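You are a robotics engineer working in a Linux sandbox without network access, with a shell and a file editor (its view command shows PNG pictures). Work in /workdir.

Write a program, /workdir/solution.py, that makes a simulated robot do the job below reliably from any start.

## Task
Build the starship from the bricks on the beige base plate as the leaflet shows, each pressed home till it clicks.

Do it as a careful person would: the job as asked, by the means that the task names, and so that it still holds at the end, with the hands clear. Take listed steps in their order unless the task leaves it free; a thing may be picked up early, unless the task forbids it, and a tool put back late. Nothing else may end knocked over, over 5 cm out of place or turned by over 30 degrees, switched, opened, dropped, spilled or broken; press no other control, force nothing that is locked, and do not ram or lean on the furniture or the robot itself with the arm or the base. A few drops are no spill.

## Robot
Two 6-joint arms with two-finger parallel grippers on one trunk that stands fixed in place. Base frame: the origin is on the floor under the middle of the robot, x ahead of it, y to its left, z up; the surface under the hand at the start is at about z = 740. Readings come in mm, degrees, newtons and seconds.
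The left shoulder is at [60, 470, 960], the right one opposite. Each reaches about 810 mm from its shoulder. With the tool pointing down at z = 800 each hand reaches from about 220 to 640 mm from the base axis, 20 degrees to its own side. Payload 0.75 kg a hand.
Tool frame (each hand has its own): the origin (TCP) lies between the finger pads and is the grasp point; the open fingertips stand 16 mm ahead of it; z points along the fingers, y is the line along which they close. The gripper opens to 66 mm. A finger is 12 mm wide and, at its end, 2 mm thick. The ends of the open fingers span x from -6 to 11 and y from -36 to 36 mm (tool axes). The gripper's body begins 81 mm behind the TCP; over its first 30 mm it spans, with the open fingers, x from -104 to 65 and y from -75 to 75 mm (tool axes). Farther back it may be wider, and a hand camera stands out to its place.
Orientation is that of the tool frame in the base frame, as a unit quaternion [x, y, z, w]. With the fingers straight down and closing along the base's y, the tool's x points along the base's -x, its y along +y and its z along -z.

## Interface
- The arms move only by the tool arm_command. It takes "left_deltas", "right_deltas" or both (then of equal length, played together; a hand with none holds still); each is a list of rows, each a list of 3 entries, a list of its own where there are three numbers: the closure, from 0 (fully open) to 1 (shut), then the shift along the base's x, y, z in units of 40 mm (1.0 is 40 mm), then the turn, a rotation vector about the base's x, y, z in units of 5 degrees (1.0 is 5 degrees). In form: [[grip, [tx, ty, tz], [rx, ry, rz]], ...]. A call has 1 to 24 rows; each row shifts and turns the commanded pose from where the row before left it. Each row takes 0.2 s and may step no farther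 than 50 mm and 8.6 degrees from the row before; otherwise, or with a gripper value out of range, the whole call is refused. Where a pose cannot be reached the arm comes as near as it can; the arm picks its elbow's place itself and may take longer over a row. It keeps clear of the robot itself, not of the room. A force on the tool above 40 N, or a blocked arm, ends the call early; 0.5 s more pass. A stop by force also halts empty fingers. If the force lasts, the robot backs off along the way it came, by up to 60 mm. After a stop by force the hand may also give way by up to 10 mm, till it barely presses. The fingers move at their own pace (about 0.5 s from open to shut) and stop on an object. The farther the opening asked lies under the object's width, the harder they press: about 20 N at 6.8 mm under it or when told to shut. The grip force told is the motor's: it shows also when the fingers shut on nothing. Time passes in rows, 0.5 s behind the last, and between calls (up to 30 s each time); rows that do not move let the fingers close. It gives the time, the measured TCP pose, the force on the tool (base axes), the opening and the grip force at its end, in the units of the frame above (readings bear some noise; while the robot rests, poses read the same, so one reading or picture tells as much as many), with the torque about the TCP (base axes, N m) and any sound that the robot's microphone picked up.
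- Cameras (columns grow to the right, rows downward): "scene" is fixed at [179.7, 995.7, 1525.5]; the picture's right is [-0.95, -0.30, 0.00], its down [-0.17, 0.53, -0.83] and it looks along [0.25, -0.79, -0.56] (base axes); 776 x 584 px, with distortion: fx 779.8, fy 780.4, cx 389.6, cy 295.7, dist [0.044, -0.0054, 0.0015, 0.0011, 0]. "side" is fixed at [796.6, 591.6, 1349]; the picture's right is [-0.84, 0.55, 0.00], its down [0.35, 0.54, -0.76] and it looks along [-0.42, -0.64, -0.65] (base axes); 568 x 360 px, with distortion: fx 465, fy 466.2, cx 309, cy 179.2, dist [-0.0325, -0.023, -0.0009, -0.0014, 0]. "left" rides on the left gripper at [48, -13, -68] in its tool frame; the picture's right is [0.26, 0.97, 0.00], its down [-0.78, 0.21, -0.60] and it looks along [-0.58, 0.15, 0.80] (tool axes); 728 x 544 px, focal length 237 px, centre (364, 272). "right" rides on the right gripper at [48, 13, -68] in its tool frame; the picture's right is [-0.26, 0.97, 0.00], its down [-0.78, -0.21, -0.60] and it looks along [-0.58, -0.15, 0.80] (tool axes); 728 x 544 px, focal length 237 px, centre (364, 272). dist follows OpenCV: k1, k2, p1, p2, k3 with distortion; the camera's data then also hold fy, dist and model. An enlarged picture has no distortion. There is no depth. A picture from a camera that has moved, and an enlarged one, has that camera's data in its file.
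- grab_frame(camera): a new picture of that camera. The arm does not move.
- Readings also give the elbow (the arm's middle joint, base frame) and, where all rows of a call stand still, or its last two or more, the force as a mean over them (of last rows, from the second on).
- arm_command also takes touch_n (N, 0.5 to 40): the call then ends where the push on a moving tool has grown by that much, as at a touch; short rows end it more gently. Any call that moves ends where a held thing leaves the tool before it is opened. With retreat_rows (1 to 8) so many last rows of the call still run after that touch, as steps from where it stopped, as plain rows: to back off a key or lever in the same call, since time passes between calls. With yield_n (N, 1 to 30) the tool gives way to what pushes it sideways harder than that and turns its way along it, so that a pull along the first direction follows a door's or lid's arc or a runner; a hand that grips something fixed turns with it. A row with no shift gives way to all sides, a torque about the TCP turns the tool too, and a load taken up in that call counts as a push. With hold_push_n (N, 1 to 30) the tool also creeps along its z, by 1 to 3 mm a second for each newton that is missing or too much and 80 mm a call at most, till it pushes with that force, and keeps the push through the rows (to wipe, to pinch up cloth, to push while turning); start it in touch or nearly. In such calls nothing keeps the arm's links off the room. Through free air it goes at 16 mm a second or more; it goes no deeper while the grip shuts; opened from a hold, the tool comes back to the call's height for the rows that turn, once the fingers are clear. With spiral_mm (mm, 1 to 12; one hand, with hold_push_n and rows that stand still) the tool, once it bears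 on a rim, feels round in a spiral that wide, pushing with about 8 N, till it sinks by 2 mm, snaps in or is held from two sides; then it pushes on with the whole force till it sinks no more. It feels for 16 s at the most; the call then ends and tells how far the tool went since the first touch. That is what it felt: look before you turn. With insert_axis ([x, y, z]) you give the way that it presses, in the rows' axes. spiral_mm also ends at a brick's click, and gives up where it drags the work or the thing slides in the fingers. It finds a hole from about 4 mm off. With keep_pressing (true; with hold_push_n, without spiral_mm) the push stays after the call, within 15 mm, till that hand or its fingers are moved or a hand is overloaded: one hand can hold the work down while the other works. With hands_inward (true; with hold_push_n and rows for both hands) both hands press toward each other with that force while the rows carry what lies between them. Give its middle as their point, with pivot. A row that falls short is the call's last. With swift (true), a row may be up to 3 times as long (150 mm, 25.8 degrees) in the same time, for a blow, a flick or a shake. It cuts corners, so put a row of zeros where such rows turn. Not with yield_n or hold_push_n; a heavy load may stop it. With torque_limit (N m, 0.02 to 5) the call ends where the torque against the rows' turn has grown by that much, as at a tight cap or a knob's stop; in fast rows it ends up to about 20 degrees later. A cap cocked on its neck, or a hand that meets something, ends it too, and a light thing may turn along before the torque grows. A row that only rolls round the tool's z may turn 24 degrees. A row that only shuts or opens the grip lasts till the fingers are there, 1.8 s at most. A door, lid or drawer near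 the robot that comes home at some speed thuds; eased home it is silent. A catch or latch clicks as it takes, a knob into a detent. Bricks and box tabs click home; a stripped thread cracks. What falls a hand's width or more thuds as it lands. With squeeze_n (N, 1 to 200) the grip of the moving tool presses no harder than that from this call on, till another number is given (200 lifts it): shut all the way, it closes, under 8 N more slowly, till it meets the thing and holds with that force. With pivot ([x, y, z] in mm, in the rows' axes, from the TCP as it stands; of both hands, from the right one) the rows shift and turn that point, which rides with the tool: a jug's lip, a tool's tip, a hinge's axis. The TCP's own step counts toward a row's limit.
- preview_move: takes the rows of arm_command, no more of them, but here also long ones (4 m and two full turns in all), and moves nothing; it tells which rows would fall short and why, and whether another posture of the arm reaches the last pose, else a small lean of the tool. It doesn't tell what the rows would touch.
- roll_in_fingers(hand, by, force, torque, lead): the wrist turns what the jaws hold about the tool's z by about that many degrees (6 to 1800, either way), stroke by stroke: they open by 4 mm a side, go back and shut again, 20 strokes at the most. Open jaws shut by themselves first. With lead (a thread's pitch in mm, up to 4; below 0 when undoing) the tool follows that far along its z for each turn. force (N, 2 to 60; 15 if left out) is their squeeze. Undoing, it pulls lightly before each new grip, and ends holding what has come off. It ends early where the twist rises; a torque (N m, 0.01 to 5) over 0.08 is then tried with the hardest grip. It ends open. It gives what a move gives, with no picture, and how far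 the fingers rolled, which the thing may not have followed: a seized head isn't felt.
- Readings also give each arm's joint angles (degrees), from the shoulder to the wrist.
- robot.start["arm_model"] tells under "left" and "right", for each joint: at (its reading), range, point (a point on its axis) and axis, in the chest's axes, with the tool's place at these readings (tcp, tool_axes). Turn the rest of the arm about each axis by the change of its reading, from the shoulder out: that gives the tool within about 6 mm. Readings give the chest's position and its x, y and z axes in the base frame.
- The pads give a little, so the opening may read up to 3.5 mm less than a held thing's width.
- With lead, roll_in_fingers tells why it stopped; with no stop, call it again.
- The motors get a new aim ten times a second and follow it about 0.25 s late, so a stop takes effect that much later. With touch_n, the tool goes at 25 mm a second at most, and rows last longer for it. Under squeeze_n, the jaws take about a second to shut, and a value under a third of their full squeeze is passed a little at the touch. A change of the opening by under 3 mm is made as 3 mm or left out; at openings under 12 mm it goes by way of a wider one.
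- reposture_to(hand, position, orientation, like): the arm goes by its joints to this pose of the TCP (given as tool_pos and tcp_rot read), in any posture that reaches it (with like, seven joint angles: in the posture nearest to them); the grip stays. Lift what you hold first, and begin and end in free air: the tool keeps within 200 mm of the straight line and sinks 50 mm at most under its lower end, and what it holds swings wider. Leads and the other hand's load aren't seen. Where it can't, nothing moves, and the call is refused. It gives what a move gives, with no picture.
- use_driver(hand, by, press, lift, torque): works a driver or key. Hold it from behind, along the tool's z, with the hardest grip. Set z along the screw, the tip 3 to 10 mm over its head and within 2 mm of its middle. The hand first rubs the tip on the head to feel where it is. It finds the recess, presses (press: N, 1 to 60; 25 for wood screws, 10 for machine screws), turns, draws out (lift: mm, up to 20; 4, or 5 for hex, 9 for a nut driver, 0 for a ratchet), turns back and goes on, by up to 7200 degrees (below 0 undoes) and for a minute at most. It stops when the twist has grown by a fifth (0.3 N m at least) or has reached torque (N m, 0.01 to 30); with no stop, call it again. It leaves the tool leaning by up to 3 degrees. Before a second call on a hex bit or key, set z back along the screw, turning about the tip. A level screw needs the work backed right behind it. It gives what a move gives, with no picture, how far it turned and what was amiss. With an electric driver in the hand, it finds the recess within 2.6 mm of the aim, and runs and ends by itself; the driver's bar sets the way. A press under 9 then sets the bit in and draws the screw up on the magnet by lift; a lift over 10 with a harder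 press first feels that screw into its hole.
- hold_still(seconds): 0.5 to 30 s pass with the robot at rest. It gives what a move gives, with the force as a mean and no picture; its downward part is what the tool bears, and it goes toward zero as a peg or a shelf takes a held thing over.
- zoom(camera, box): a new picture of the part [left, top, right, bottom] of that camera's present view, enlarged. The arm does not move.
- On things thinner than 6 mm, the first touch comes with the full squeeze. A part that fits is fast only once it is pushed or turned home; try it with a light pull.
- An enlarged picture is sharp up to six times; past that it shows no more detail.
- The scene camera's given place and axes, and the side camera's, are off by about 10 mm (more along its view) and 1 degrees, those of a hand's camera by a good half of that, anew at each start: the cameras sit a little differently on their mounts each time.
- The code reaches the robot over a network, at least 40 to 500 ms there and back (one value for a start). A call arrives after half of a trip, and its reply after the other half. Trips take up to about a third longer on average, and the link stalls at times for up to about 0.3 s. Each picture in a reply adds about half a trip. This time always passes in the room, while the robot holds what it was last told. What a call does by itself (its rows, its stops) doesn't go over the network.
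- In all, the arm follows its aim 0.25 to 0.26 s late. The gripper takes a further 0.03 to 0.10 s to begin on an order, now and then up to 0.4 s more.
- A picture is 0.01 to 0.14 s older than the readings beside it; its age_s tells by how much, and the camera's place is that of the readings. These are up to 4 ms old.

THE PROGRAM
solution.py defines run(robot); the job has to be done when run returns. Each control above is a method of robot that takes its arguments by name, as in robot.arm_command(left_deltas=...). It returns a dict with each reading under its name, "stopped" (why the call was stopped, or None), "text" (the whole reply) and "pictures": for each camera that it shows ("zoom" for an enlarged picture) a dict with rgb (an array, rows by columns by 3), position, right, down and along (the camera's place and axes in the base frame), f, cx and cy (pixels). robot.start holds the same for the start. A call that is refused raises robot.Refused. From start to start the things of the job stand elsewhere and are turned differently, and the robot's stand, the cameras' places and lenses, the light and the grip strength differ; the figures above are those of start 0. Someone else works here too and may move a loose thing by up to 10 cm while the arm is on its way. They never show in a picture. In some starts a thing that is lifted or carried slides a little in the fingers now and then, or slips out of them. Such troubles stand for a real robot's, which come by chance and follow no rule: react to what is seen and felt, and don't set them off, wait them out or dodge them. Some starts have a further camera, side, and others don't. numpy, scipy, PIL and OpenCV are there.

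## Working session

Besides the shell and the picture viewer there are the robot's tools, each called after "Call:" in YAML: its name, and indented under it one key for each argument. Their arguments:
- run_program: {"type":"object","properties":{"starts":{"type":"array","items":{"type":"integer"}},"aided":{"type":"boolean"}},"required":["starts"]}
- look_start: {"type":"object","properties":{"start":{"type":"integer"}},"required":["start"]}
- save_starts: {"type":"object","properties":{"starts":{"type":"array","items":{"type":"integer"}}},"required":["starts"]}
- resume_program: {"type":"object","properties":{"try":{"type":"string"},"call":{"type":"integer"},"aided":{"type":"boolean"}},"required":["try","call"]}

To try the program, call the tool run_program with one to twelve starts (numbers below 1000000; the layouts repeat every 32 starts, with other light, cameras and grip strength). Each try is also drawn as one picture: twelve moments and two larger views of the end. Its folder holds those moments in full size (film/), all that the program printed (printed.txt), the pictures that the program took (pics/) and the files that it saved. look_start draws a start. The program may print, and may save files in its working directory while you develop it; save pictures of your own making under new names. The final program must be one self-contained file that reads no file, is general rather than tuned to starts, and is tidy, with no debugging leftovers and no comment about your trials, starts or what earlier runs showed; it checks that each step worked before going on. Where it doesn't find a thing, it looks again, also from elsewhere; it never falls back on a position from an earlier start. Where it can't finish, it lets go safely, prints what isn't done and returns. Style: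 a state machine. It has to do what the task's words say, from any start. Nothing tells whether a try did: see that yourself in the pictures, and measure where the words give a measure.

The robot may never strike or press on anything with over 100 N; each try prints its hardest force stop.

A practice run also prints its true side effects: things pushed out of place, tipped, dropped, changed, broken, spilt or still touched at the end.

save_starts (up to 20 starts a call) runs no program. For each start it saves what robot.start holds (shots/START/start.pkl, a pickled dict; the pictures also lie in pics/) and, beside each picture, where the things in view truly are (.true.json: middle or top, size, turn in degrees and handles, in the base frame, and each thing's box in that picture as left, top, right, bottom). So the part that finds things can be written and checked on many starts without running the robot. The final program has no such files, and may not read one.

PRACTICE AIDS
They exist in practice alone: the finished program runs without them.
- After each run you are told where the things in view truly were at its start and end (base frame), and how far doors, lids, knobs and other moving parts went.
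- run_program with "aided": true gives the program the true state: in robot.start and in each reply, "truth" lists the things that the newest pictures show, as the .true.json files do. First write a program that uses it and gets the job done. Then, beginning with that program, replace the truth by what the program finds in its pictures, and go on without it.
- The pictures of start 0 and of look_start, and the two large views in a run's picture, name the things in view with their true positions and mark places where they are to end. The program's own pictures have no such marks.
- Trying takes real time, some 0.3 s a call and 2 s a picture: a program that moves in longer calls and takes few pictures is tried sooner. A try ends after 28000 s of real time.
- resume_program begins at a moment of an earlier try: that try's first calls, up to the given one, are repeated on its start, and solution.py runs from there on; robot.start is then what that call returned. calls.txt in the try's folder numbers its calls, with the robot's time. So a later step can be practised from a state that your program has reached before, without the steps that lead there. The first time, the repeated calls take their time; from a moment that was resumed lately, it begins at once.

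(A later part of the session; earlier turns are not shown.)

```bash
cd /workdir; cat src/g_plan.py
```

```text
# ---------------------------------------------------------------------------
# Choosing grips, and places to put a brick down. All choices are rated by costs.
# ---------------------------------------------------------------------------

TILTS = np.arange(-35, 51, 5)               # of the hand as it takes a brick
DROP_TILTS = np.arange(-45, 66, 5)          # and as it lets one go; the steepest need a small fall
GRIP_HEIGHT = 3.8           # of the fingertips above the bottom of a brick that is to be pressed on
RELEASE_OPENING, TAMP_OPENING = 24.0, 6.4
SET_DOWN, FLIP, TOUCHING, HOPELESS = 7.0, 14.0, 20.0, 100.0
LEAN = np.array([9.0, 7.0])         # the roll and pitch with which a brick comes down on one corner
CORNERS = np.array([(1, 1), (1, -1), (-1, 1), (-1, -1)])


def pivot_of(shape, corner):
    """The point of a brick's underside about which it leans toward a corner."""
    return np.r_[corner * (shape.high[:2] - 3), -HEIGHT / 2]


def leaning(shape, corner, share=1.0):
    """The pose of a brick that leans toward a corner, in the frame of the upright one."""
    rotation, pivot = turn(share * np.r_[LEAN * corner[::-1] * (-1, 1), 0]), pivot_of(shape, corner)
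    return pose(rotation, pivot - rotation @ pivot)


def tips_pose(tilt):
    """The tool at heading 0, with the lowest corner of its tips at z = 0 and the pads' hold over the origin."""
    rotation = tool_rotation(0, tilt)
    tips = TIP_CORNERS @ rotation.T
    return pose(rotation, [0.09 * tilt - tips[:, 0].mean(), 0, -tips[:, 2].min()])


TIPS_POSES = np.array([tips_pose(tilt) for tilt in TILTS])


def tilt_cost(tools):
    tilt = np.degrees(np.arccos((-tools[..., 2, 2]).clip(-1, 1)))
    return 0.04 * tilt + 0.0013 * tilt ** 2


def likeness(tools, tool):
    """From 1 for poses that are turned like the tool to 0 for quite different ones."""
    return np.exp(4 * (dot(tools[:, :3, :3], tool[:3, :3]).sum(1) - 3))


def yawed(angles):
    return np.array([pose(turn(Z * angle)) for angle in angles])


def closing_axes(shape, down):
    """The axes along which a resting brick can be taken, each with its cost."""
    if shape.form == "round" and abs(down[2]) > 0.9:
        return [(turn(Z * angle) @ Y, 0.0) for angle in range(0, 180, 15)]
    if shape.form == "round":
        return [(unit(np.cross(down, Z)), 0.0), (Z, 2.0)]
    axes = [(Y, 0.0), (Z, 2.0)] + [(X, float(shape.length > 2))] * (shape.form == "box")
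    return [(axis, cost) for axis, cost in axes if abs(axis @ down) < 0.1]


@functools.lru_cache(64)
def grips_on(shape, down):
    """Ways to take a resting brick: the tool's pose in the brick's frame once it is held, the same while
    the open fingers come down (they may stand askew, and then turn the brick), the opening and a cost."""
    down, rows = np.array(down), []
    for (axis, cost), sign in itertools.product(closing_axes(shape, down), (1, -1)):
        frame = np.c_[np.cross(down, sign * axis), sign * axis, -down]
        low, high = (shape.extremes @ frame).min(0), (shape.extremes @ frame).max(0)
        middle = (np.r_[shape.studs.mean(0), 0] if axis is Z else shape.middle) @ frame
        base = pose(frame, frame @ (middle[0], (low[1] + high[1]) / 2, low[2]))
        heights = (2.2, GRIP_HEIGHT) if high[2] - low[2] < 13 else ((high[2] - low[2]) / 2 - 3.5,)
        offsets = [d for d in (0, 2, -2, 4.5, -4.5, 9, -9) if abs(d) < (high[0] - low[0]) / 2 - 3.5]
        twists = (0,) if shape.form == "round" or high[1] - low[1] > 20 else (0, 15, -15, 30, -30, 45, -45)
        for height, offset, twist in itertools.product(heights, offsets, twists):
            held, askew = (base @ pose(turn(Z * angle), (offset, 0, height)) @ TIPS_POSES for angle in (0, twist))
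            opening = (high[1] - low[1]) / np.cos(np.radians(twist)) + 10 * np.tan(np.radians(abs(twist))) + 9
            extra = cost + 0.15 * abs(offset) + 0.14 * abs(twist) + 0.004 * twist ** 2 + (height < 3)
            rows.append((held, askew, np.full(len(TILTS), opening), np.full(len(TILTS), extra)))
    return [np.concatenate(column) for column in zip(*rows)]


def flips_left(shape, downs):
    """How many times a brick that rests this way has to be turned over till it stands upright."""
    x, y, z = np.moveaxis(downs, -1, 0)
    if shape.form == "slope":
        return np.select([z < -0.9, x < -0.9, (x > 0.3) & (np.abs(y) < 0.5)], [0, 1, 1.9], 2.2)
    return np.select([z < -0.9, z < 0.5], [0, 1 + 0.1 * (shape.length - 2) * np.abs(x)], 2)


def tipping(brick, grips):
    """For grips (rotations) and each of the DROP_TILTS: the flips that are left once the brick is let go,
    and the cost of putting it down like that."""
    tools = np.array([tool_rotation(0, tilt) for tilt in range(DROP_TILTS[0] - 10, DROP_TILTS[-1] + 11, 5)])
    downs = np.einsum("gij,tj->gti", grips, -tools[:, 2])
    rested = roll_out(brick.shape, downs)
    flips = flips_left(brick.shape, rested)
    risk = np.lib.stride_tricks.sliding_window_view(flips, 5, axis=1) @ [0.15, 0.25, 0.2, 0.25, 0.15]
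    tumble = 0.1 * np.maximum(np.degrees(np.arccos(dot(downs, rested).clip(-1, 1))) - 3, 0) + tilt_cost(tools)
    steep = 0.3 * np.abs(DROP_TILTS - DROP_TILTS.clip(TILTS[0], TILTS[-1]))
    return flips[:, 2:-2], (SET_DOWN + 4 * brick.moves + tumble[:, 2:-2] + steep
                            + FLIP * (1 + 0.2 * brick.moves) * np.maximum(risk, flips[:, 2:-2]))


def bearing_points(shape):
    """Where the fingertips can press on a brick's top, the middle first, and the normal of the surface there."""
    middle, reach = -2.7 * (shape.name == "2x2 slope"), 4.7 * (shape.length - 2)
    planes = shape.outer[shape.outer[:, 2] > 0.05]
    for x in dict.fromkeys((middle, middle - reach, middle + reach)):
        heights = -(planes[:, 3] + planes[:, 0] * x) / planes[:, 2]
        yield np.r_[x, 0, heights.min()], planes[heights.argmin(), :3]


def with_room(costs, relief, tools, openings, keep):
    """The costs with what the hand's want of room adds; all but the best few are dropped."""
    chosen = np.argsort(costs)[:keep]
    chosen = chosen[costs[chosen] < HOPELESS]
    result = np.full(len(costs), np.inf)
    if len(chosen):
        result[chosen] = costs[chosen] + relief.costs(tools[chosen], np.broadcast_to(openings, len(costs))[chosen])
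    return result


@dataclass
class Plan:
    """How a brick is taken, and for which part (None if it is only in the way)."""
    arm: Arm
    brick: Brick
    part: Part
    held: np.ndarray
    askew: np.ndarray
    opening: float
    cost: float
    cramped: bool


class Planner:
    def __init__(self, scene, arms):
        self.scene, self.arms = scene, arms
        self.failed = []        # tool poses at which the part that is due hasn't gone on

    def plate_cost(self, plate):
        """How awkward the parts that are still to come are to reach with the plate at this pose."""
        cells = np.array([plate @ shifted(part.cell, Z * (GRIP_HEIGHT - HEIGHT / 2))
                          for part in LEAFLET if part not in self.scene.built])
        tools = cells[:, None] @ (yawed((0, 180))[:, None] @ TIPS_POSES[TILTS <= 45]).reshape(-1, 4, 4)
        costs = np.min([arm.chain.strain(tools) for arm in self.arms], axis=0) + 3 * tilt_cost(tools)
        return (costs.min(1).clip(max=TOUCHING) ** 2).mean() ** 0.5

    def lay_out(self):
        """The best of the plate's four turns, and a pose close to that where the arms reach all parts well."""
        start, options = levelled(self.scene.plate), []
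        relief = Relief(self.scene.ground, start[:3, 3], self.scene.solids())
        rim = PLATE.points[~PLATE.detail] * (1.05, 1.05, 0)
        shifts = [np.zeros(3)] + [turn(Z * direction) @ X * length for direction in range(0, 360, 45) for length in (12, 24)]
        for shift, yaw in itertools.product(shifts, (0, 8, -8, 15, -15)):
            moved = nudged(start, np.r_[shift, 0, 0, yaw])
            in_the_way = np.abs(relief.gaps(apply(moved, rim), relief.heights) - PLATE_THICKNESS).max() > 2
            effort = 0.04 * np.linalg.norm(shift) + 0.06 * abs(yaw) + (0.7 + 3 * in_the_way) * bool(yaw or shift.any())
            options += [(self.plate_cost(moved @ quarter) + effort, start @ quarter, moved @ quarter)
                        for quarter in yawed((0, 90, 180, 270))]
        return min(options, key=lambda option: option[0])[1:]

    def leanings(self, arm, grips, part, cell):
        """For each corner and grip, the tool's pose with the brick leaning on that corner, and its cost.
        The low corner has to be at the far end from a part that the brick abuts."""
        leans = np.array([shifted(leaning(part.shape, corner), Z) for corner in CORNERS])
        tools = levelled(self.scene.plate) @ cell @ leans[:, None] @ grips
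        blocked = CORNERS @ (self.scene.away_from_neighbour(part) @ cell[:3, :2]) < -0.5
        return tools, np.where(blocked[:, None], np.inf, arm.chain.strain(tools) + 0.5 * tilt_cost(tools))

    def low_corners(self, arm, held, part, cell):
        """The corners on which the held brick can come down, the best first."""
        tools, costs = (column[:, 0] for column in self.leanings(arm, inverse(held)[None], part, cell))
        costs = costs + self.scene.relief(tools[0, :3, 3]).costs(tools, arm.opening + 1.5)
        return [CORNERS[k] for k in np.argsort(costs) if costs[k] <= costs.min() + 4]

    def placing(self, arm, grips, part):
        """For each grip, the cost of pressing the part on with it, and the brick's pose on the plate."""
        shape, plate = part.shape, levelled(self.scene.plate)
        tips = grips[:, :3] @ np.c_[TIP_CORNERS, np.ones(2)].T
        tilt = np.degrees(np.arctan2(-grips[:, 2, 0], -grips[:, 2, 2]))
        hold = tips.mean(2) + 0.09 * tilt[:, None] * np.cross(Z, grips[:, :3, 1]) - shape.middle
        quality = (np.square(tips[:, 2].min(1) + HEIGHT / 2 - GRIP_HEIGHT) + 0.15 * dot(hold[:, :2], hold[:, :2])
                   + np.square(grips[:, 2, 1] / 0.05) + np.square(grips[:, 0, 1] / 0.05) * (shape.symmetry < 4)
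                   + 0.5 * np.maximum(-8 - tilt, 0))
        cells = part.cell @ yawed(range(0, 360, 360 // shape.symmetry))
        tools = (plate @ cells[:, None] @ grips).reshape(-1, 4, 4)
        leaned = np.concatenate([self.leanings(arm, grips, part, cell)[1].min(0) for cell in cells])
        costs = (np.tile(quality, len(cells)) + arm.chain.strain(tools) + 3 * tilt_cost(tools) + 0.4 * leaned
                 + sum(4 * likeness(tools, failed) for failed in self.failed))
        costs = with_room(costs, self.scene.relief(tools[0, :3, 3]), tools, RELEASE_OPENING, 500).reshape(len(cells), -1)
        return costs.min(0), cells[costs.argmin(0)]

    def tampings(self, arm, part, cell, others):
        """Ways to press with the fingertips on a part, and then on those of the others that lie bare: the tool's
        pose on the plate, the point of the tool that bears, and the forces."""
        plate, own, rest = levelled(self.scene.plate), [], []
        relief = Relief(self.scene.ground, plate[:3, 3], [(part.shape, plate @ cell), *self.scene.solids()])
        others = sorted(others, key=lambda other: np.linalg.norm(other.cell[:3, 3] - cell[:3, 3]))
        for shape, where in [(part.shape, cell)] + [(other.shape, other.cell) for other in others]:
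            yaws = yawed(range(0, 360, 90 if shape.symmetry == 4 else 180))
            turns = (yaws[:, None] @ TIPS_POSES[np.abs(TILTS) >= 10]).reshape(-1, 4, 4)
            for place, normal in bearing_points(shape):
                points = TIP_CORNERS[(normal @ turns[:, :3, :3] @ TIP_CORNERS.T).argmin(1)]
                turns[:, :3, 3] = place - np.einsum("nij,nj->ni", turns[:, :3, :3], points)
                tools = shifted(plate, Z * 2) @ where @ turns
                costs = (arm.chain.strain(tools) + tilt_cost(tools) + relief.costs(tools, TAMP_OPENING)
                         - 3 * likeness(tools, arm.tool))
                k = costs.argmin()
                if where is cell or costs[k] < TOUCHING:
                    (own if where is cell else rest).append((where @ turns[k], points[k]))
        return ([(*own[0], (24, 33))] + [(*way, (33, 46)) for way in own[1:] + own[:1]]
                + [(*way, (24,)) for way in rest[:6]])

    def picking(self, brick, part, at_hand=None):
        """The best way to take a brick: to press it on at once, or to put it down in a better attitude."""
        shape = brick.shape
        held, askew, openings, extra = grips_on(shape, tuple(nearest_down(shape, -brick.pose[2, :3]).round(6)))
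        tools, relief = brick.pose @ askew, self.scene.relief(brick.pose[:3, 3], brick)
        distinct, index = np.unique(held.round(4), axis=0, return_inverse=True)
        rotations, which = np.unique(distinct[:, :3, :3], axis=0, return_inverse=True)
        set_down = tipping(brick, rotations)[1].min(1)[which.ravel()]
        extra = extra + sum(8 * likeness(tools, failed) for failed in brick.failed)
        if at_hand is not None:
            extra = extra + 2 * np.minimum(3 - dot(tools[:, :3, :3], at_hand.tool[:3, :3]).sum(1), 0.3) ** 0.5
        plans = []
        for arm in self.arms:
            after = set_down
            if part is not None:
                after = np.minimum(set_down + self.least_placing(part), self.placing(arm, distinct, part)[0])
            costs = extra + after[index.ravel()] + arm.chain.strain(tools) + tilt_cost(tools) + (at_hand not in (None, arm))
            with_hand = with_room(costs, relief, tools, openings, 1200)
            k = with_hand.argmin()
            plans.append(Plan(arm, brick, part, held[k], askew[k], openings[k], with_hand[k],
                              with_hand[k] > costs[k] + TOUCHING))
        return min(plans, key=lambda plan: plan.cost)

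    def good_grips(self, part):
        """For each arm, the best few grips with which it can press a part on, and their costs."""
        grips = np.unique(grips_on(part.shape, (0, 0, -1))[0].round(4), axis=0)
        for arm in self.arms:
            costs = self.placing(arm, grips, part)[0]
            order = np.argsort(costs)
            best = order[np.unique(grips[order, :3, :3].round(2), axis=0, return_index=True)[1]]
            best = best[costs[best] < min(costs.min() + 6, HOPELESS)]
            if len(best):
                yield arm, grips[best], costs[best]

    def least_placing(self, part):
        return min([costs.min() for _, _, costs in self.good_grips(part)], default=HOPELESS / 2)

    def outlook(self, part, places, yaws):
        """The cost of taking an upright brick from these places, at these yaws, and pressing it on."""
        result = np.full((len(places), len(yaws)), HOPELESS / 2)
        for arm, grips, costs in self.good_grips(part):
            tools = np.tile(yawed(yaws)[:, None] @ grips, (len(places), 1, 1, 1, 1))
            tools[..., :3, 3] += places[:, None, None] + Z * HEIGHT / 2
            result = np.minimum(result, (costs + arm.chain.strain(tools) + tilt_cost(tools)).min(2))
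        return result

    def setting_down(self, arm, brick, held, part):
        """The best way to put down a brick that sits in the hand like this: its cost and the tool's pose."""
        shape, yaws = brick.shape, np.arange(0, 360, 15)
        places, room = self.scene.free_spots()
        costs = (0.15 * np.maximum(shape.high[0] + 28 - room, 0) + 1000 * (room < shape.high[0] + 8)
                 + 0.004 * np.linalg.norm(places - arm.tool[:3, 3], axis=1) + 1.5 * (places[:, 2] < BOARD_Z)
                 + 0.006 * np.abs(places[:, 1]) + 1000 * (np.linalg.norm(places - arm.chain.shoulder, axis=1) > 720))
        chosen = np.argsort(costs)[:200]
        places, costs = places[chosen], costs[chosen]
        flips, tip_costs = (column[0] for column in tipping(brick, inverse(held)[None, :3, :3]))
        outlook = np.zeros((len(places), len(yaws))) if part is None else self.outlook(part, places, yaws)
        tools, totals = [], []
        for k in np.argsort(tip_costs)[:5]:
            level = pose(tool_rotation(0, DROP_TILTS[k]))
            bottom = apply(level @ held, shape.extremes)[:, 2].min()
            lowest = min(bottom, (apply(level, HAND)[:, 2] - 1.2 * HAND_MARGINS).min())
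            tool = np.tile(yawed(yaws) @ shifted(level, -np.r_[(level @ held)[:2, 3], lowest]), (len(places), 1, 1, 1))
            tool[..., :3, 3] += places[:, None]
            rotation = (level @ held)[:3, :3]
            yaw = heading_of((turn_onto(rotation[:, 2], Z) @ rotation)[:, 0])
            later = outlook.min(1, keepdims=True) if flips[k] else np.roll(outlook, -round(yaw / 15), axis=1)
            tools.append(tool.reshape(-1, 4, 4))
            totals.append((costs[:, None] + later + arm.chain.strain(tool)).ravel() + tip_costs[k] + 0.15 * (bottom - lowest))
        tools = np.concatenate(tools)
        totals = np.concatenate(totals) + sum(4 * likeness(tools, failed) for failed in brick.failed)
        best = np.argsort(totals)[:30]
        totals = [totals[k] + self.scene.relief(tools[k, :3, 3]).costs(tools[k, None], arm.opening + 12)[0] for k in best]
        return min(totals), tools[best[np.argmin(totals)]]
```

```bash
cd /workdir; cat src/e_finding.py
```

```text
# ---------------------------------------------------------------------------
# Finding the plate and the bricks
# ---------------------------------------------------------------------------

TABLE_Z, BOARD_Z = 740.0, 749.0
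PLATE_Z = BOARD_Z + PLATE_THICKNESS
PLATE_CORNERS = box_corners((-62, -62, 0), (62, 62, 10))


def levelled(plate):
    return pose(turn(Z * heading_of(plate[:3, 0])), (*plate[:2, 3], PLATE_Z))


def from_above(picture, low, high, height, scale):
    """A map of the part of a level plane between two corners; columns run along x and rows along y."""
    size = tuple(int(n) for n in np.subtract(high, low) * scale)
    eye = np.r_[low, height - 1000.0]
    flat = Picture(np.zeros((size[1], size[0], 3), np.float32), 1000.0 * scale, (0, 0), pose(None, eye))
    grid = flat.on_level(np.dstack(np.meshgrid(np.arange(size[0]), np.arange(size[1]))), height)
    pixels = np.float32(picture.project(grid))
    flat.rgb = cv2.remap(np.float32(picture.rgb), pixels, None, cv2.INTER_LINEAR, borderMode=cv2.BORDER_REPLICATE)
    flat.free = cv2.remap(picture.free, pixels, None, cv2.INTER_NEAREST)
    return flat


def disc(diameter):
    return cv2.getStructuringElement(cv2.MORPH_ELLIPSE, (int(diameter) | 1,) * 2)


def is_green(rgb):
    return (rgb[..., 1] > 1.12 * rgb[..., 0] + 3) & (rgb[..., 1] > rgb[..., 2])


def spot_plate(picture):
    """The plate's rough pose, as the large bright patch on the green board; None if there is none."""
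    flat = from_above(picture, (200, -500), (800, 500), PLATE_Z, 1.0)
    smooth = cv2.GaussianBlur(flat.rgb, (0, 0), 1.5)
    red, green, blue = cv2.split(smooth)
    board = cv2.morphologyEx(flat.free & is_green(smooth), cv2.MORPH_OPEN, disc(9))
    if not board.any():
        return None
    within = cv2.fillConvexPoly(np.zeros_like(board), cv2.convexHull(cv2.findNonZero(board)), 1)
    patch = within & flat.free & np.uint8((red > 0.9 * green) & (red > 1.1 * blue) & (red > 90))
    patch = cv2.morphologyEx(cv2.morphologyEx(patch, cv2.MORPH_CLOSE, disc(5)), cv2.MORPH_OPEN, disc(35))
    outlines = cv2.findContours(patch, cv2.RETR_EXTERNAL, cv2.CHAIN_APPROX_NONE)[0]
    for outline in sorted(outlines, key=lambda o: abs(cv2.contourArea(o) - 4 * PLATE_HALF ** 2))[:1]:
        middle, sides, angle = cv2.minAreaRect(outline)
        if 80 < min(sides) and max(sides) < 150:
            return pose(turn(Z * angle), flat.on_level(middle, PLATE_Z))
    return None


def swung(view, where, shift):
    """The pose swung about the eye, so that it moves by so many pixels in the view."""
    rotation = turn_onto(view.ray(view.centre), view.ray(view.centre + shift))
    return pose(rotation, view.eye - rotation @ view.eye) @ where


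def track_plate(picture, parts, guess, swing=7.5):
    """Finds the plate by the grid of its studs, after it has slid by less than half a stud."""
    scale = 2.5
    view = picture.overhead(guess, 68, scale)
    maps = EdgeMaps(view, 1, int(PITCH / 2 * scale) + 1, toll=0.15)
    points, tangents, weights, detail, owner = visible_edges(view.unmasked(), parts, guess)
    points, tangents, weights = (column[detail & (owner == 0)] for column in (points, tangents, weights))
    grids = []
    for yaw in np.arange(-swing, swing + 0.1, 1.5):
        turned = guess @ pose(turn(Z * yaw))
        score, shift = maps.best_shift(apply(turned, points), tangents @ turned[:3, :3].T, weights)
        grids.append((score, guess @ pose(turn(Z * yaw), (shift[0] / scale, -shift[1] / scale, 0))))
    grids.sort(key=lambda grid: -grid[0])
    best = Fit(guess)
    for _, where in grids[:3]:
        fit = fit_pose(picture, parts, where, [2] * 3 + [1.5] * 3, [1.0, 0.8, 0.8, 0.6, 0.4])
        best = max(best, fit, key=lambda fit: fit.share)
        if best.share > 0.75:
            break
    return best


def count_studs(picture, parts, fit, guess, doubt=0.03):
    """Moves a fit by whole studs to where the plate's edges, and the guess, agree best with it."""
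    fits = {(0, 0): fit}

    def worth(move):
        if move not in fits:
            fits[move] = rate_pose(picture, parts, fit.pose @ pose(None, (PITCH * move[0], PITCH * move[1], 0)))
        return fits[move].score - doubt * np.square(difference(fits[move].pose, guess)[:2]).sum()

    move = (0, 0)
    for _ in range(5):
        move = max([(move[0] + a, move[1] + b) for a, b in ((0, 0), (1, 0), (-1, 0), (0, 1), (0, -1))], key=worth)
    return fit_pose(picture, parts, fits[move].pose, [2] * 3 + [1.5] * 3, [0.6, 0.4])


def search_plate(picture, parts, guess, reach):
    """Finds the plate by its outline, within so many mm and about a third as many degrees of a guess."""
    scale = min(1.6, 70 / reach)
    view = picture.aimed(guess[:3, 3], 85 + reach, scale)
    maps, found = EdgeMaps(view, 3, int(reach * scale)), []
    for yaw, lift in itertools.product(np.arange(-int(reach / 8), int(reach / 8) + 1) * 2.5, (-0.3, 0, 0.3)):
        where = nudged(guess, np.r_[lift * reach * unit(view.eye - guess[:3, 3]), 0, 0, yaw])
        points, tangents, weights, _, _ = visible_edges(view.unmasked(), parts, where, details=False)
        score, shift = maps.best_shift(apply(where, points), tangents @ where[:3, :3].T, weights)
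        found.append((score, swung(view, where, shift)))
    best, loose = Fit(guess), [20] * 3 + [4] * 3
    for _, where in sorted(found, key=lambda entry: -entry[0])[:3]:
        where = fit_pose(picture, parts, where, loose, [4, 2.5, 1.5], details=False).pose
        fit = fit_pose(picture, parts, where, loose, [2.5, 1.5, 1.0, 0.6, 0.4])
        if fit.share < 0.7:
            fit = max(fit, track_plate(picture, parts, where, 3.0), key=lambda f: f.score)
        best = max(best, count_studs(picture, parts, fit, where), key=lambda f: f.score)
        if best.share > 0.6 and best.outline > 0.7:
            break
    return best


def resting_downs(shape):
    """The directions, in a brick's frame, that point down when it rests on a level surface; upright first."""
    if shape.form == "slope":
        return [-Z, Y, -Y, -X, unit((HEIGHT - LIP + STUD_HEIGHT, 0, (shape.length - 1) * PITCH + 1.5))]
    return [-Z, Z, Y] + [X] * (shape.length > 2)


def nearest_down(shape, down):
    """The way of resting that is nearest to a direction in the brick's frame."""
    downs = [d * sign for d in resting_downs(shape) for sign in ([1] if shape.form == "slope" else [1, -1])]
    if shape.form == "round":
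        downs.append(unit(down * (1, 1, 0)))
    elif shape.symmetry == 4:
        downs += [X, -X]
    return max(downs, key=lambda d: d @ down)


def roll_out(shape, downs):
    """What points down, in its own frame, once a brick that is let go with these pointing down has come to rest."""
    spokes = shape.extremes - shape.mass_centre
    for _ in range(45):
        lowest = spokes[(downs @ spokes.T).argmax(-1)]
        downs = unit(downs - 0.05 * unit(lowest - downs * dot(lowest, downs)[..., None]))
    return downs


def rotations_of(shape, downs, leans=(np.eye(3),), step=10):
    for down, lean in itertools.product(downs, leans):
        full = 360 // shape.symmetry if abs(down[2]) > 0.999 else 360
        for yaw in range(0, full, step):
            yield lean @ turn(Z * yaw) @ turn_onto(down, -Z)


class Matcher:
    """Tries shapes in many attitudes on the part of a picture around a spot."""
    LEANS = [turn(turn(Z * direction) @ X * angle) for angle, step in ((17, 45), (33, 30)) for direction in range(0, 360, step)]

    def __init__(self, picture, spot, reach, others):
        """others: the bricks, as (shape, pose), that are known already."""
        scale = min(2.2, picture.scale_at(spot), 36 / reach)
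        self.others = [(s, where, 0.0) for s, where in others if np.linalg.norm(where[:3, 3] - spot) < 50 + reach]
        beside = [apply(where, s.corners) for s, where, _ in self.others
                  if np.linalg.norm(where[:2, 3] - spot[:2]) > s.high[0] + 2]
        self.spot, self.view = spot, picture.aimed(spot, 30 + reach, scale).without(beside, 0.0)
        self.maps = EdgeMaps(self.view, 2, int(reach * scale))
        self.fine = picture.aimed(spot, 32 + reach, min(7.0, picture.scale_at(spot)))
        self.waiting, self.fits = {}, {}

    def offer(self, shape, rotations):
        for rotation in rotations:
            where = pose(rotation, self.spot)
            points, tangents, weights, _ = shape.edges(apply(inverse(where), self.view.eye))
            score, shift = self.maps.best_shift(apply(where, points), tangents @ rotation.T, weights)
            self.waiting.setdefault(shape, []).append((score, swung(self.view, where, shift)))

    def refine(self, shape, where, reaches=(1.8, 1.2, 0.8, 0.5, 0.4)):
        fit = fit_pose(self.fine, [(shape, np.eye(4))], where, [6] * 3 + [8] * 3, reaches, self.others)
        if any(other.contains(apply(inverse(at), fit.pose[:3, 3]), 1.0) or shape.contains(apply(inverse(fit.pose), at[:3, 3]), 1.0)
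               for other, at, _ in self.others):
            fit = Fit(where)
        self.fits[shape] = max(self.fits.get(shape, fit), fit, key=lambda f: f.score)

    def take_offers(self, shape, count):
        offers = sorted(self.waiting[shape], key=lambda offer: -offer[0])
        self.waiting[shape] = offers[count:]
        for _, where in offers[:count]:
            self.refine(shape, where)

    def leader(self):
        return max(self.fits, key=lambda shape: self.fits[shape].score)

    def extend(self, short):
        """A fit may cover only a part of a longer brick, so the longer ones are tried from its ends."""
        where = self.fits[short].pose
        for shape, yaw in itertools.product(SHAPES.values(), range(0, 360, 90 if short.length == 2 else 180)):
            if shape.length > short.length:
                self.refine(shape, where @ pose(turn(Z * yaw)) @ pose(None, X * (shape.length - short.length) * PITCH / 2))

    def search(self, leaning):
        """Tries all bricks lying flat; if need be then the given ones leaning, first upright and then any way up."""
        for shapes, downs, leans, keep in ((SHAPES.values(), slice(None), [np.eye(3)], 4),
                                           (leaning, slice(1), self.LEANS, 8), (leaning, slice(1, None), self.LEANS, 12)):
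            for shape in shapes:
                self.offer(shape, rotations_of(shape, resting_downs(shape)[downs], leans, 10 if keep < 12 else 15))
                self.take_offers(shape, keep)
            shape = self.leader()
            self.take_offers(shape, 4 if self.fits[shape].sure else 16)
            self.refine(shape, self.fits[shape].pose, (1.2, 0.8, 0.8, 0.5, 0.4))
            if self.fits[shape].share > 0.5:
                self.extend(shape)
            shape = self.leader()
            fit = self.fits[shape]
            if fit.sure or fit.share < 0.3 or not leaning:
                break
        return shape, fit


def calibrate_joints(arms, views, plate):
    """Sets the arms' joint offsets so that all views (arm, joints, plate as seen) agree on one level plate.

    Returns the plate's pose and each view's misfit in mm.
    """
    def plate_of(values):
        return pose(turn(Z * values[-1]), (*values[-3:-1], PLATE_Z))

    def misfits(values):
        rows = []
        for arm, joints, seen in views:
            offsets = values[6 * arms.index(arm):][:6]
            rows.append(difference(arm.chain.tool(joints + offsets) @ arm.mount @ seen, plate_of(values)))
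        return np.array(rows) * [1, 1, 1, 3, 3, 3]

    start = np.r_[np.ravel([arm.offsets for arm in arms]), plate[:2, 3], heading_of(plate[:3, 0])]
    values = least_squares(lambda v: np.r_[misfits(v).ravel(), v[:-3] / 2.5], start, loss="soft_l1", f_scale=2.0).x
    for k, arm in enumerate(arms):
        arm.offsets = values[6 * k:6 * k + 6]
    return plate_of(values), np.linalg.norm(misfits(values), axis=1)
```

```bash
cd /workdir; cat src/b_shapes.py src/c_picture.py
```

```text
# ---------------------------------------------------------------------------
# Shapes: the edges that a camera can see of a brick, the plate or a finger
# ---------------------------------------------------------------------------

PITCH, HEIGHT, STUD_RADIUS, STUD_HEIGHT = 8.0, 9.6, 2.35, 1.7
PLATE_STUDS, PLATE_THICKNESS = 14, 3.2
WALL, LIP, PLAY = 1.55, 3.2, 0.1


class Solid:
    """A convex body with studs on top, and points along its edges."""

    def __init__(self, corners, studs=(), smooth=False, spacing=1.0):
        self.corners = np.array(corners, float)
        self.low, self.high = self.corners.min(0), self.corners.max(0)
        self.studs = np.array(studs, float).reshape(-1, 2)
        self.smooth = smooth
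        hull = ConvexHull(self.corners)
        self.planes = np.unique(hull.equations.round(6), axis=0)
        self.rows = []
        for s, (simplex, around) in enumerate(zip(hull.simplices, hull.neighbors)):
            for k, other in enumerate(around):
                first, second = hull.equations[[s, other], :3]
                if other > s and first @ second < 0.97:
                    self.add_line(*self.corners[np.delete(simplex, k)], first, second, spacing)
        top = self.high[2]
        for x, y in self.studs:
            self.add_circle((x, y, top + STUD_HEIGHT), STUD_RADIUS, Z)
            self.add_circle((x, y, top), STUD_RADIUS, Z, hollow=True)
        self.gather()

    def add_line(self, a, b, first, second, spacing=1.0, detail=False):
        a, b = np.array(a, float), np.array(b, float)
        length = np.linalg.norm(b - a)
        count = max(1, round(length / spacing))
        for t in (np.arange(count) + 0.5) / count:
            self.rows.append([*(a + t * (b - a)), *(b - a) / length, *first, *second, length / count, False, detail])

    def add_circle(self, middle, radius, facing, hollow=False, walled=True, count=12):
        for a in np.arange(count) * 2 * np.pi / count:
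            out = np.array([np.cos(a), np.sin(a), 0])
            self.rows.append([*(middle + radius * out), -out[1], out[0], 0, *facing, *(out if walled else facing),
                              2 * np.pi * radius / count, hollow, True])

    def gather(self):
        rows = np.array(self.rows, float)
        self.points, self.tangents, self.first, self.second = (rows[:, k:k + 3] for k in (0, 3, 6, 9))
        self.lengths, self.hollow, self.detail = rows[:, 12], rows[:, 13] > 0, rows[:, 14] > 0

    def hides(self, eye, points, margin=0.0):
        """Which of the points lie behind this body, seen from the eye (all in its own frame)."""
        normals, offsets = self.planes[:, :3], self.planes[:, 3] - margin
        at_point, at_eye = points @ normals.T + offsets + 0.05, normals @ eye + offsets + 0.05
        crossing = at_point / np.where(np.abs(at_point - at_eye) < 1e-9, 1e-9, at_point - at_eye)
        enter = np.where(at_point > at_eye, crossing, 0).max(1).clip(min=0)
        leave = np.where(at_point <= at_eye, crossing, 1).min(1).clip(max=1)
        return enter < leave

    def faces_met(self, eye, rays):
        """The normal of the face that each ray from the eye meets first."""
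        normals, rates = self.planes[:, :3], rays @ self.planes[:, :3].T
        entries = -(normals @ eye + self.planes[:, 3]) / np.minimum(rates, -1e-9)
        return normals[np.where(rates < 0, entries, -np.inf).argmax(1)]

    def contains(self, point, margin=0.0):
        return (self.planes[:, :3] @ point + self.planes[:, 3]).max() < margin

    def studs_hide(self, eye, points):
        """Which of the points lie behind one of the studs."""
        hidden = np.zeros(len(points), bool)
        if not 0 < len(self.studs) <= 12:
            return hidden
        rays = eye - points
        rise = np.where(np.abs(rays[:, 2]) < 1e-6, 1e-6, rays[:, 2])
        for height in (0.5, 1.1, STUD_HEIGHT - 0.05):
            t = (self.high[2] + height - points[:, 2]) / rise
            spots = points[:, None, :2] + (t[:, None] * rays[:, :2])[:, None] - self.studs
            hidden |= (t > 0) & ((spots ** 2).sum(2).min(1) < (STUD_RADIUS - 0.1) ** 2)
        return hidden

    def edges(self, eye):
        """Points, tangents, weights and 'is a detail' of the edges that face the eye (in the body's frame)."""
        rays = unit(eye - self.points)
        a, b = (self.first * rays).sum(1), (self.second * rays).sum(1)
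        seen = np.where(self.hollow, np.minimum(a, b) > 0.15, np.maximum(a, b) > 0.03)
        seen[seen] = ~(self.hides(eye, self.points[seen]) | self.studs_hide(eye, self.points[seen]))
        far_rim_of_stud = self.detail & (b < 0) & (a > 0.3)
        weights = self.lengths * np.linalg.norm(np.cross(self.tangents, rays), axis=1)
        weights *= np.where(far_rim_of_stud, 0.4, 1.0)
        found = self.points[seen], self.tangents[seen], weights[seen], self.detail[seen]
        reach = np.linalg.norm(eye[:2])
        if not self.smooth or reach < 2 * self.high[0]:
            return found
        angles = np.arctan2(eye[1], eye[0]) + np.array([-1, 1]) * np.arccos(self.high[0] / reach)
        flanks = np.array([[self.high[0] * np.cos(t), self.high[0] * np.sin(t), z]
                           for t in angles for z in np.linspace(self.low[2] + 0.6, self.high[2] - 0.6, 8)])
        extra = flanks, np.tile(Z, (16, 1)), np.full(16, 1.2 * reach / np.linalg.norm(eye)), np.zeros(16, bool)
        return tuple(np.concatenate(pair) for pair in zip(found, extra))


def box_corners(low, high):
    return np.array(list(itertools.product(*zip(low, high))), float)


def stud_grid(along, across):
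    return [((i - (along - 1) / 2) * PITCH, (j - (across - 1) / 2) * PITCH)
            for i in range(along) for j in range(across)]


def complete(shape):
    """Adds the hull around a solid and its studs, and a sparse set of points on its edges."""
    top = shape.high[2] + STUD_HEIGHT
    caps = [(x + STUD_RADIUS * np.cos(a), y + STUD_RADIUS * np.sin(a), top)
            for x, y in shape.studs for a in np.arange(8) * np.pi / 4]
    hull = ConvexHull(np.vstack([shape.corners, caps]))
    shape.extremes, shape.outer = hull.points[hull.vertices], np.unique(hull.equations.round(6), axis=0)
    shape.outline = np.vstack([shape.extremes, shape.points[~shape.detail]])
    return shape


def brick_shape(name, length, form):
    """A brick two studs wide. Its origin is the middle of its body; a slope falls toward +x."""
    x, y, z = length * PITCH / 2 - PLAY, PITCH - PLAY, HEIGHT / 2
    studs = stud_grid(length, 2)
    if form == "round":
        ring = np.arange(40) * np.pi / 20
        corners = [(y * np.cos(a), y * np.sin(a), h) for a in ring for h in (-z, z)]
    elif form == "slope":
        profile = [(-x, -z), (x, -z), (x, LIP - z), (PITCH - x - PLAY, z), (-x, z)]
        corners, studs = [(u, v, w) for u, w in profile for v in (-y, y)], studs[:2]
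    else:
        corners = box_corners((-x, -y, -z), (x, y, z))
    shape = Solid(corners, studs, smooth=form == "round")
    if form == "round":
        shape.add_circle((0, 0, -z), y - WALL, -Z, walled=False, count=32)
    else:
        inner = np.array([(1, 1), (-1, 1), (-1, -1), (1, -1)]) * (x - WALL, y - WALL)
        for a, b in zip(inner, np.roll(inner, 1, axis=0)):
            shape.add_line((*a, -z), (*b, -z), -Z, -Z, detail=True)
    for (u, _), radius in itertools.product(stud_grid(length - 1, 1), (3.25, STUD_RADIUS)):
        shape.add_circle((u, 0, -z), radius, -Z, walled=False)
    shape.gather()
    shape.name, shape.form, shape.length = name, form, length
    shape.symmetry = 1 if form == "slope" else 4 if length == 2 else 2
    shape.middle = X * (1.0 - length) * (form == "slope")
    shape.mass_centre = shape.middle + Z * (0.5 if form == "slope" else 1.7)
    return complete(shape)


SHAPES = {name: brick_shape(name, length, form) for name, length, form in (
    ("2x2", 2, "box"), ("2x3", 3, "box"), ("2x4", 4, "box"), ("2x6", 6, "box"),
    ("2x2 slope", 2, "slope"), ("2x3 slope", 3, "slope"), ("round", 2, "round"))}
PLATE_HALF = PLATE_STUDS * PITCH / 2 - PLAY
PLATE = complete(Solid(box_corners((-PLATE_HALF, -PLATE_HALF, -PLATE_THICKNESS), (PLATE_HALF, PLATE_HALF, 0)),
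                       stud_grid(PLATE_STUDS, PLATE_STUDS)))

# ---------------------------------------------------------------------------
# Pictures, and fitting shapes to their edges
# ---------------------------------------------------------------------------


def sample(image, spots):
    """Values of the image at an array (..., 2) of pixel places; zero outside."""
    flat = np.float32(spots).reshape(-1, 2)
    rows = np.pad(flat, ((0, -len(flat) % 512 + 512), (0, 0))).reshape(-1, 512, 2)
    values = cv2.remap(image, rows, None, cv2.INTER_LINEAR, borderMode=cv2.BORDER_CONSTANT)
    return values.reshape(-1, *image.shape[2:])[:len(flat)].reshape(*spots.shape[:-1], *image.shape[2:])


def brightened(rgb):
    """The image with its dark tones spread out."""
    return np.float32(255 * (np.arange(256) / 255) ** 0.7)[rgb]


class Picture:
    """An image with its pinhole camera; 'free' marks the pixels that show the scene."""

    def __init__(self, rgb, focal, centre, camera, free=None):
        self.rgb, self.focal, self.centre, self.camera = rgb, focal, np.array(centre, float), camera
        self.size = np.array(rgb.shape[1::-1])
        self.free = np.ones(rgb.shape[:2], np.uint8) if free is None else free
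        self.gradients = []

    @property
    def eye(self):
        return self.camera[:3, 3]

    def unmasked(self):
        return self.masked(None)

    def masked(self, free):
        other = Picture(self.rgb, self.focal, self.centre, self.camera, free)
        other.gradients = self.gradients
        return other

    def without(self, bodies, margin):
        """The picture with convex bodies (their corners) masked out, and so many degrees around them."""
        return self.masked(self.free & ~self.covered(bodies, self.focal * np.radians(margin)))

    def covered(self, bodies, margin=0):
        """The pixels that convex bodies (their corners) cover, with a margin in pixels that may be negative."""
        mask = np.zeros_like(self.free)
        for corners in bodies:
            outline = cv2.convexHull(np.int32(self.project(corners).clip(-9999, 9999)))
            cv2.fillConvexPoly(mask, outline, 1)
            cv2.polylines(mask, [outline], True, int(margin >= 0), int(2 * abs(margin)) + 1)
        return mask > 0

    def matrix(self):
        return np.array([[self.focal, 0, self.centre[0]], [0, self.focal, self.centre[1]], [0, 0, 1]])

    def project(self, points):
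        local = apply(inverse(self.camera), points)
        return local[..., :2] / np.maximum(local[..., 2:], 1e-3) * self.focal + self.centre

    def ray(self, pixel):
        flat = (np.asarray(pixel, float) - self.centre) / self.focal
        return np.concatenate([flat, np.ones_like(flat[..., :1])], -1) @ self.camera[:3, :3].T

    def on_level(self, pixel, height):
        ray = self.ray(pixel)
        return self.eye + ray * (height - self.eye[2]) / ray[..., 2:]

    def shows(self, points):
        return sample(self.free, self.project(points)) > 0

    def scale_at(self, point):
        """Pixels per mm at a point."""
        return self.focal / max(apply(inverse(self.camera), point)[2], 1.0)

    def redrawn(self, camera, focal, centre, size, scale):
        """The view from the same eye with other axes and another lens; scale is new pixels per old pixel."""
        new = Picture(np.zeros((size[1], size[0], 3), np.float32), focal, centre, camera)
        warp = new.matrix() @ camera[:3, :3].T @ self.camera[:3, :3] @ np.linalg.inv(self.matrix())
        source = np.float32(self.rgb)
        if scale < 0.9:
            source = cv2.GaussianBlur(source, (0, 0), 0.45 / scale)
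        new.rgb = cv2.warpPerspective(source, warp, size, flags=cv2.INTER_CUBIC, borderMode=cv2.BORDER_REPLICATE)
        new.free = cv2.warpPerspective(self.free, warp, size, flags=cv2.INTER_NEAREST)
        return new

    def aimed(self, point, radius, scale):
        """A cut-out that looks straight at a point, so many mm around it, at so many pixels per mm."""
        rotation = turn_onto(self.camera[:3, 2], unit(point - self.eye)) @ self.camera[:3, :3]
        half = int(radius * scale)
        return self.redrawn(pose(rotation, self.eye), scale * np.linalg.norm(point - self.eye), (half, half),
                            (2 * half + 1, 2 * half + 1), scale / self.scale_at(point))

    def overhead(self, where, radius, scale):
        """A cut-out that looks straight down on the x-y plane of a pose, with y running up."""
        eye, half = apply(inverse(where), self.eye), int(radius * scale)
        return self.redrawn(where @ pose(np.diag([1.0, -1, -1]), eye), scale * eye[2], half + scale * eye[:2] * (1, -1),
                            (2 * half + 1, 2 * half + 1), scale / self.scale_at(where[:3, 3]))

    def slopes(self):
        """The colour gradients along columns and rows, in units of the picture's grain."""
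        if not self.gradients:
            smooth = cv2.GaussianBlur(np.float32(self.rgb), (0, 0), 1.0)
            slopes = [cv2.Sobel(smooth, cv2.CV_32F, *order, scale=1 / 8) for order in ((1, 0), (0, 1))]
            slopes = [g - cv2.GaussianBlur(np.clip(g, -1.5, 1.5), (0, 0), 4) for g in slopes]
            size = np.sqrt((slopes[0] ** 2 + slopes[1] ** 2).sum(2))[self.free > 0]
            grain = max(np.percentile(size, 35), 0.25) if size.size else 1.0
            self.gradients += [g / grain for g in slopes]
        return self.gradients

    def edge_strength(self, spots, normals):
        """How sharply the colour changes along the normals, and not across them. spots: (n, steps, 3, 2)."""
        gx, gy = (sample(g, spots).mean(2) for g in self.slopes())
        nx, ny = normals[:, 0, None, None], normals[:, 1, None, None]
        along, across = ((gx * nx + gy * ny) ** 2).sum(2), ((gy * nx - gx * ny) ** 2).sum(2)
        return np.sqrt(np.maximum(along - 2 * across, 0))


def belief(strength):
    """From 0 (grain) to 1 (surely an edge)."""
    return strength ** 2 / (strength ** 2 + 9)


def visible_edges(picture, parts, where, blockers=(), details=True):
    """Edge points of a group of (solid, pose in the group) that the picture shows, in the group's frame."""
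    eye = apply(inverse(where), picture.eye)
    others = [(s, inverse(p), 0.0) for s, p in parts] + [(s, inverse(p) @ where, m) for s, p, m in blockers]
    found = []
    for index, (solid, local) in enumerate(parts):
        points, tangents, weights, detail = solid.edges(apply(inverse(local), eye))
        points, tangents = apply(local, points), tangents @ local[:3, :3].T
        keep = picture.shows(apply(where, points)) & (details | ~detail)
        for k, (other, into, margin) in enumerate(others):
            if k != index and keep.any():
                keep[keep] = ~other.hides(apply(into, eye), apply(into, points[keep]), margin)
        found.append((points[keep], tangents[keep], weights[keep], detail[keep], np.full(keep.sum(), index)))
    return [np.concatenate(column) for column in zip(*found)]


def part_in_view(picture, shape, where, blockers):
    """How much of the edges that face the camera is neither hidden nor outside the picture."""
    facing = shape.edges(apply(inverse(where), picture.eye))[2]
    return visible_edges(picture, [(shape, np.eye(4))], where, blockers)[2].sum() / facing.sum()


def search_edges(picture, points, tangents, reach):
    """For each point: its pixel, the edge's normal, and the offset and belief of the best edge within reach."""
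    pixels = picture.project(points)
    along = unit(picture.project(points + 0.1 * tangents) - pixels)
    normals = np.c_[-along[:, 1], along[:, 0]]
    steps = np.arange(-np.ceil(reach) - 1, np.ceil(reach) + 2)
    spots = (pixels[:, None, None] + steps[None, :, None, None] * normals[:, None, None]
             + np.array([-1.5, 0, 1.5])[None, None, :, None] * along[:, None, None])
    strength = picture.edge_strength(spots, normals)
    before, here, after = strength[:, :-2], strength[:, 1:-1], strength[:, 2:]
    offsets = steps[1:-1] + (0.5 * (after - before) / np.maximum(2 * here - before - after, 1e-6)).clip(-0.5, 0.5)
    beliefs = belief(here) * (here >= before) * (here >= after)
    best = (beliefs * here ** 0.15 * np.exp(-(offsets / reach) ** 2)).argmax(1)
    rows = np.arange(len(points))
    return pixels, normals, offsets[rows, best], beliefs[rows, best]


def pixel_rates(picture, points, normals):
    """How far each point moves along its normal in the picture per mm of shift along the outer axes."""
    local = apply(inverse(picture.camera), points)
    rates = np.c_[normals, -(normals * local[:, :2]).sum(1) / local[:, 2]] * picture.focal / local[:, 2:]
    return rates @ picture.camera[:3, :3].T


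@dataclass
class Fit:
    pose: np.ndarray
    score: float = -1e9     # mm of edge found, less a toll for what is missing
    share: float = 0.0      # part of all edges that is found
    outline: float = 0.0    # the same for the bodies' own edges, without studs
    weakest: float = 0.0    # the same for those of the outline's edges that run in the worst direction

    @property
    def sure(self):
        return self.share > 0.7 and self.weakest > 0.56


def rate_pose(picture, parts, where, blockers=(), slack=0.25):
    """How well the edges of the parts, at this pose, lie on edges in the picture."""
    points, tangents, weights, detail, _ = visible_edges(picture, parts, where, blockers)
    if len(points) < 8:
        return Fit(where)
    reach = max(1.2, slack * picture.scale_at(where[:3, 3]))
    _, normals, offsets, beliefs = search_edges(picture, apply(where, points), tangents @ where[:3, :3].T, 1.5 * reach)
    found = beliefs * np.exp(-0.5 * (offsets / reach) ** 2)

    def share(counted):
        return (weights * counted) @ found / max(weights @ counted, 1e-6)

    weakest = min(share(~detail * (normals @ (np.cos(a), np.sin(a))) ** 6) for a in np.arange(8) * np.pi / 8)
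    return Fit(where, weights @ (found - 0.5), share(np.ones(len(found))), share(~detail), weakest)


def fit_pose(picture, parts, where, spread, reaches, blockers=(), prior=None, details=True):
    """Moves a group of solids till its edges lie on the picture's.

    spread: how far (mm, degrees; six numbers or a stiffness matrix) the pose may be from the prior.
    reaches: how far, in mm, edges are looked for in each round.
    """
    prior = where if prior is None else prior
    stiffness = np.diag(1 / np.square(spread)) if np.ndim(spread) == 1 else spread
    scale = picture.scale_at(where[:3, 3])
    for index, reach in enumerate(reaches):
        if index == 0 or len(parts) == 1:
            local, tangents, weights, _, _ = visible_edges(picture, parts, where, blockers, details)
        if len(local) < 8:
            return Fit(where)
        reach, points = max(1.5, reach * scale), apply(where, local)
        _, normals, offsets, beliefs = search_edges(picture, points, tangents @ where[:3, :3].T, reach)
        rates = pixel_rates(picture, points, normals)
        jacobian = np.c_[rates, np.radians(np.cross(points - where[:3, 3], rates))]
        step, drift = np.zeros(6), difference(where, prior)
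        for tolerance in reach * np.array([0.7, 0.4, 0.25, 0.2]):
            misfit = (offsets - jacobian @ step) / max(tolerance, 0.5)
            trust = weights * beliefs ** 2 / (1 + misfit ** 2) ** 2 / max(1.0, 0.4 * reach) ** 2
            step = np.linalg.solve(jacobian.T * trust @ jacobian + stiffness,
                                   jacobian.T @ (trust * offsets) - stiffness @ drift)
        where = nudged(where, step)
    return rate_pose(picture, parts, where, blockers)


class EdgeMaps:
    """A picture's edges, sorted by direction and widened, for trying many poses at once."""
    DIRECTIONS = 12

    def __init__(self, picture, widen, reach, toll=0.4):
        self.picture, self.reach = picture, reach
        gx, gy = picture.slopes()
        xx, xy, yy = (gx * gx).sum(2), (gx * gy).sum(2), (gy * gy).sum(2)
        maps = []
        for a in np.arange(self.DIRECTIONS) * np.pi / self.DIRECTIONS:
            along = xx * np.cos(a) ** 2 + 2 * xy * np.cos(a) * np.sin(a) + yy * np.sin(a) ** 2
            found = belief(np.sqrt(np.maximum(along - 5 * (xx + yy - along), 0))).astype(np.float32)
            if widen > 1:
                found = cv2.dilate(found, np.ones((widen, widen), np.uint8))
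            found = (cv2.GaussianBlur(found, (0, 0), 0.7) - toll) * picture.free
            maps.append(np.pad(found, reach))
        self.windows = np.lib.stride_tricks.sliding_window_view(np.array(maps), (2 * reach + 1,) * 2, axis=(1, 2))

    def scores(self, points, tangents, weights):
        """The score of these edge points for each shift of up to 'reach' pixels."""
        pixels = self.picture.project(points)
        along = self.picture.project(points + 0.1 * tangents) - pixels
        direction = np.round(np.arctan2(along[:, 0], -along[:, 1]) / np.pi * self.DIRECTIONS).astype(int)
        pixels = np.round(pixels).astype(int)
        inside = ((pixels >= 0) & (pixels < self.picture.size)).all(1)
        windows = self.windows[direction[inside] % self.DIRECTIONS, pixels[inside, 1], pixels[inside, 0]]
        return np.tensordot(np.float32(weights[inside]), windows, 1)

    def best_shift(self, points, tangents, weights):
        scores = self.scores(points, tangents, weights)
        row, column = np.unravel_index(scores.argmax(), scores.shape)
        return scores[row, column], np.array([column, row]) - self.reach
```

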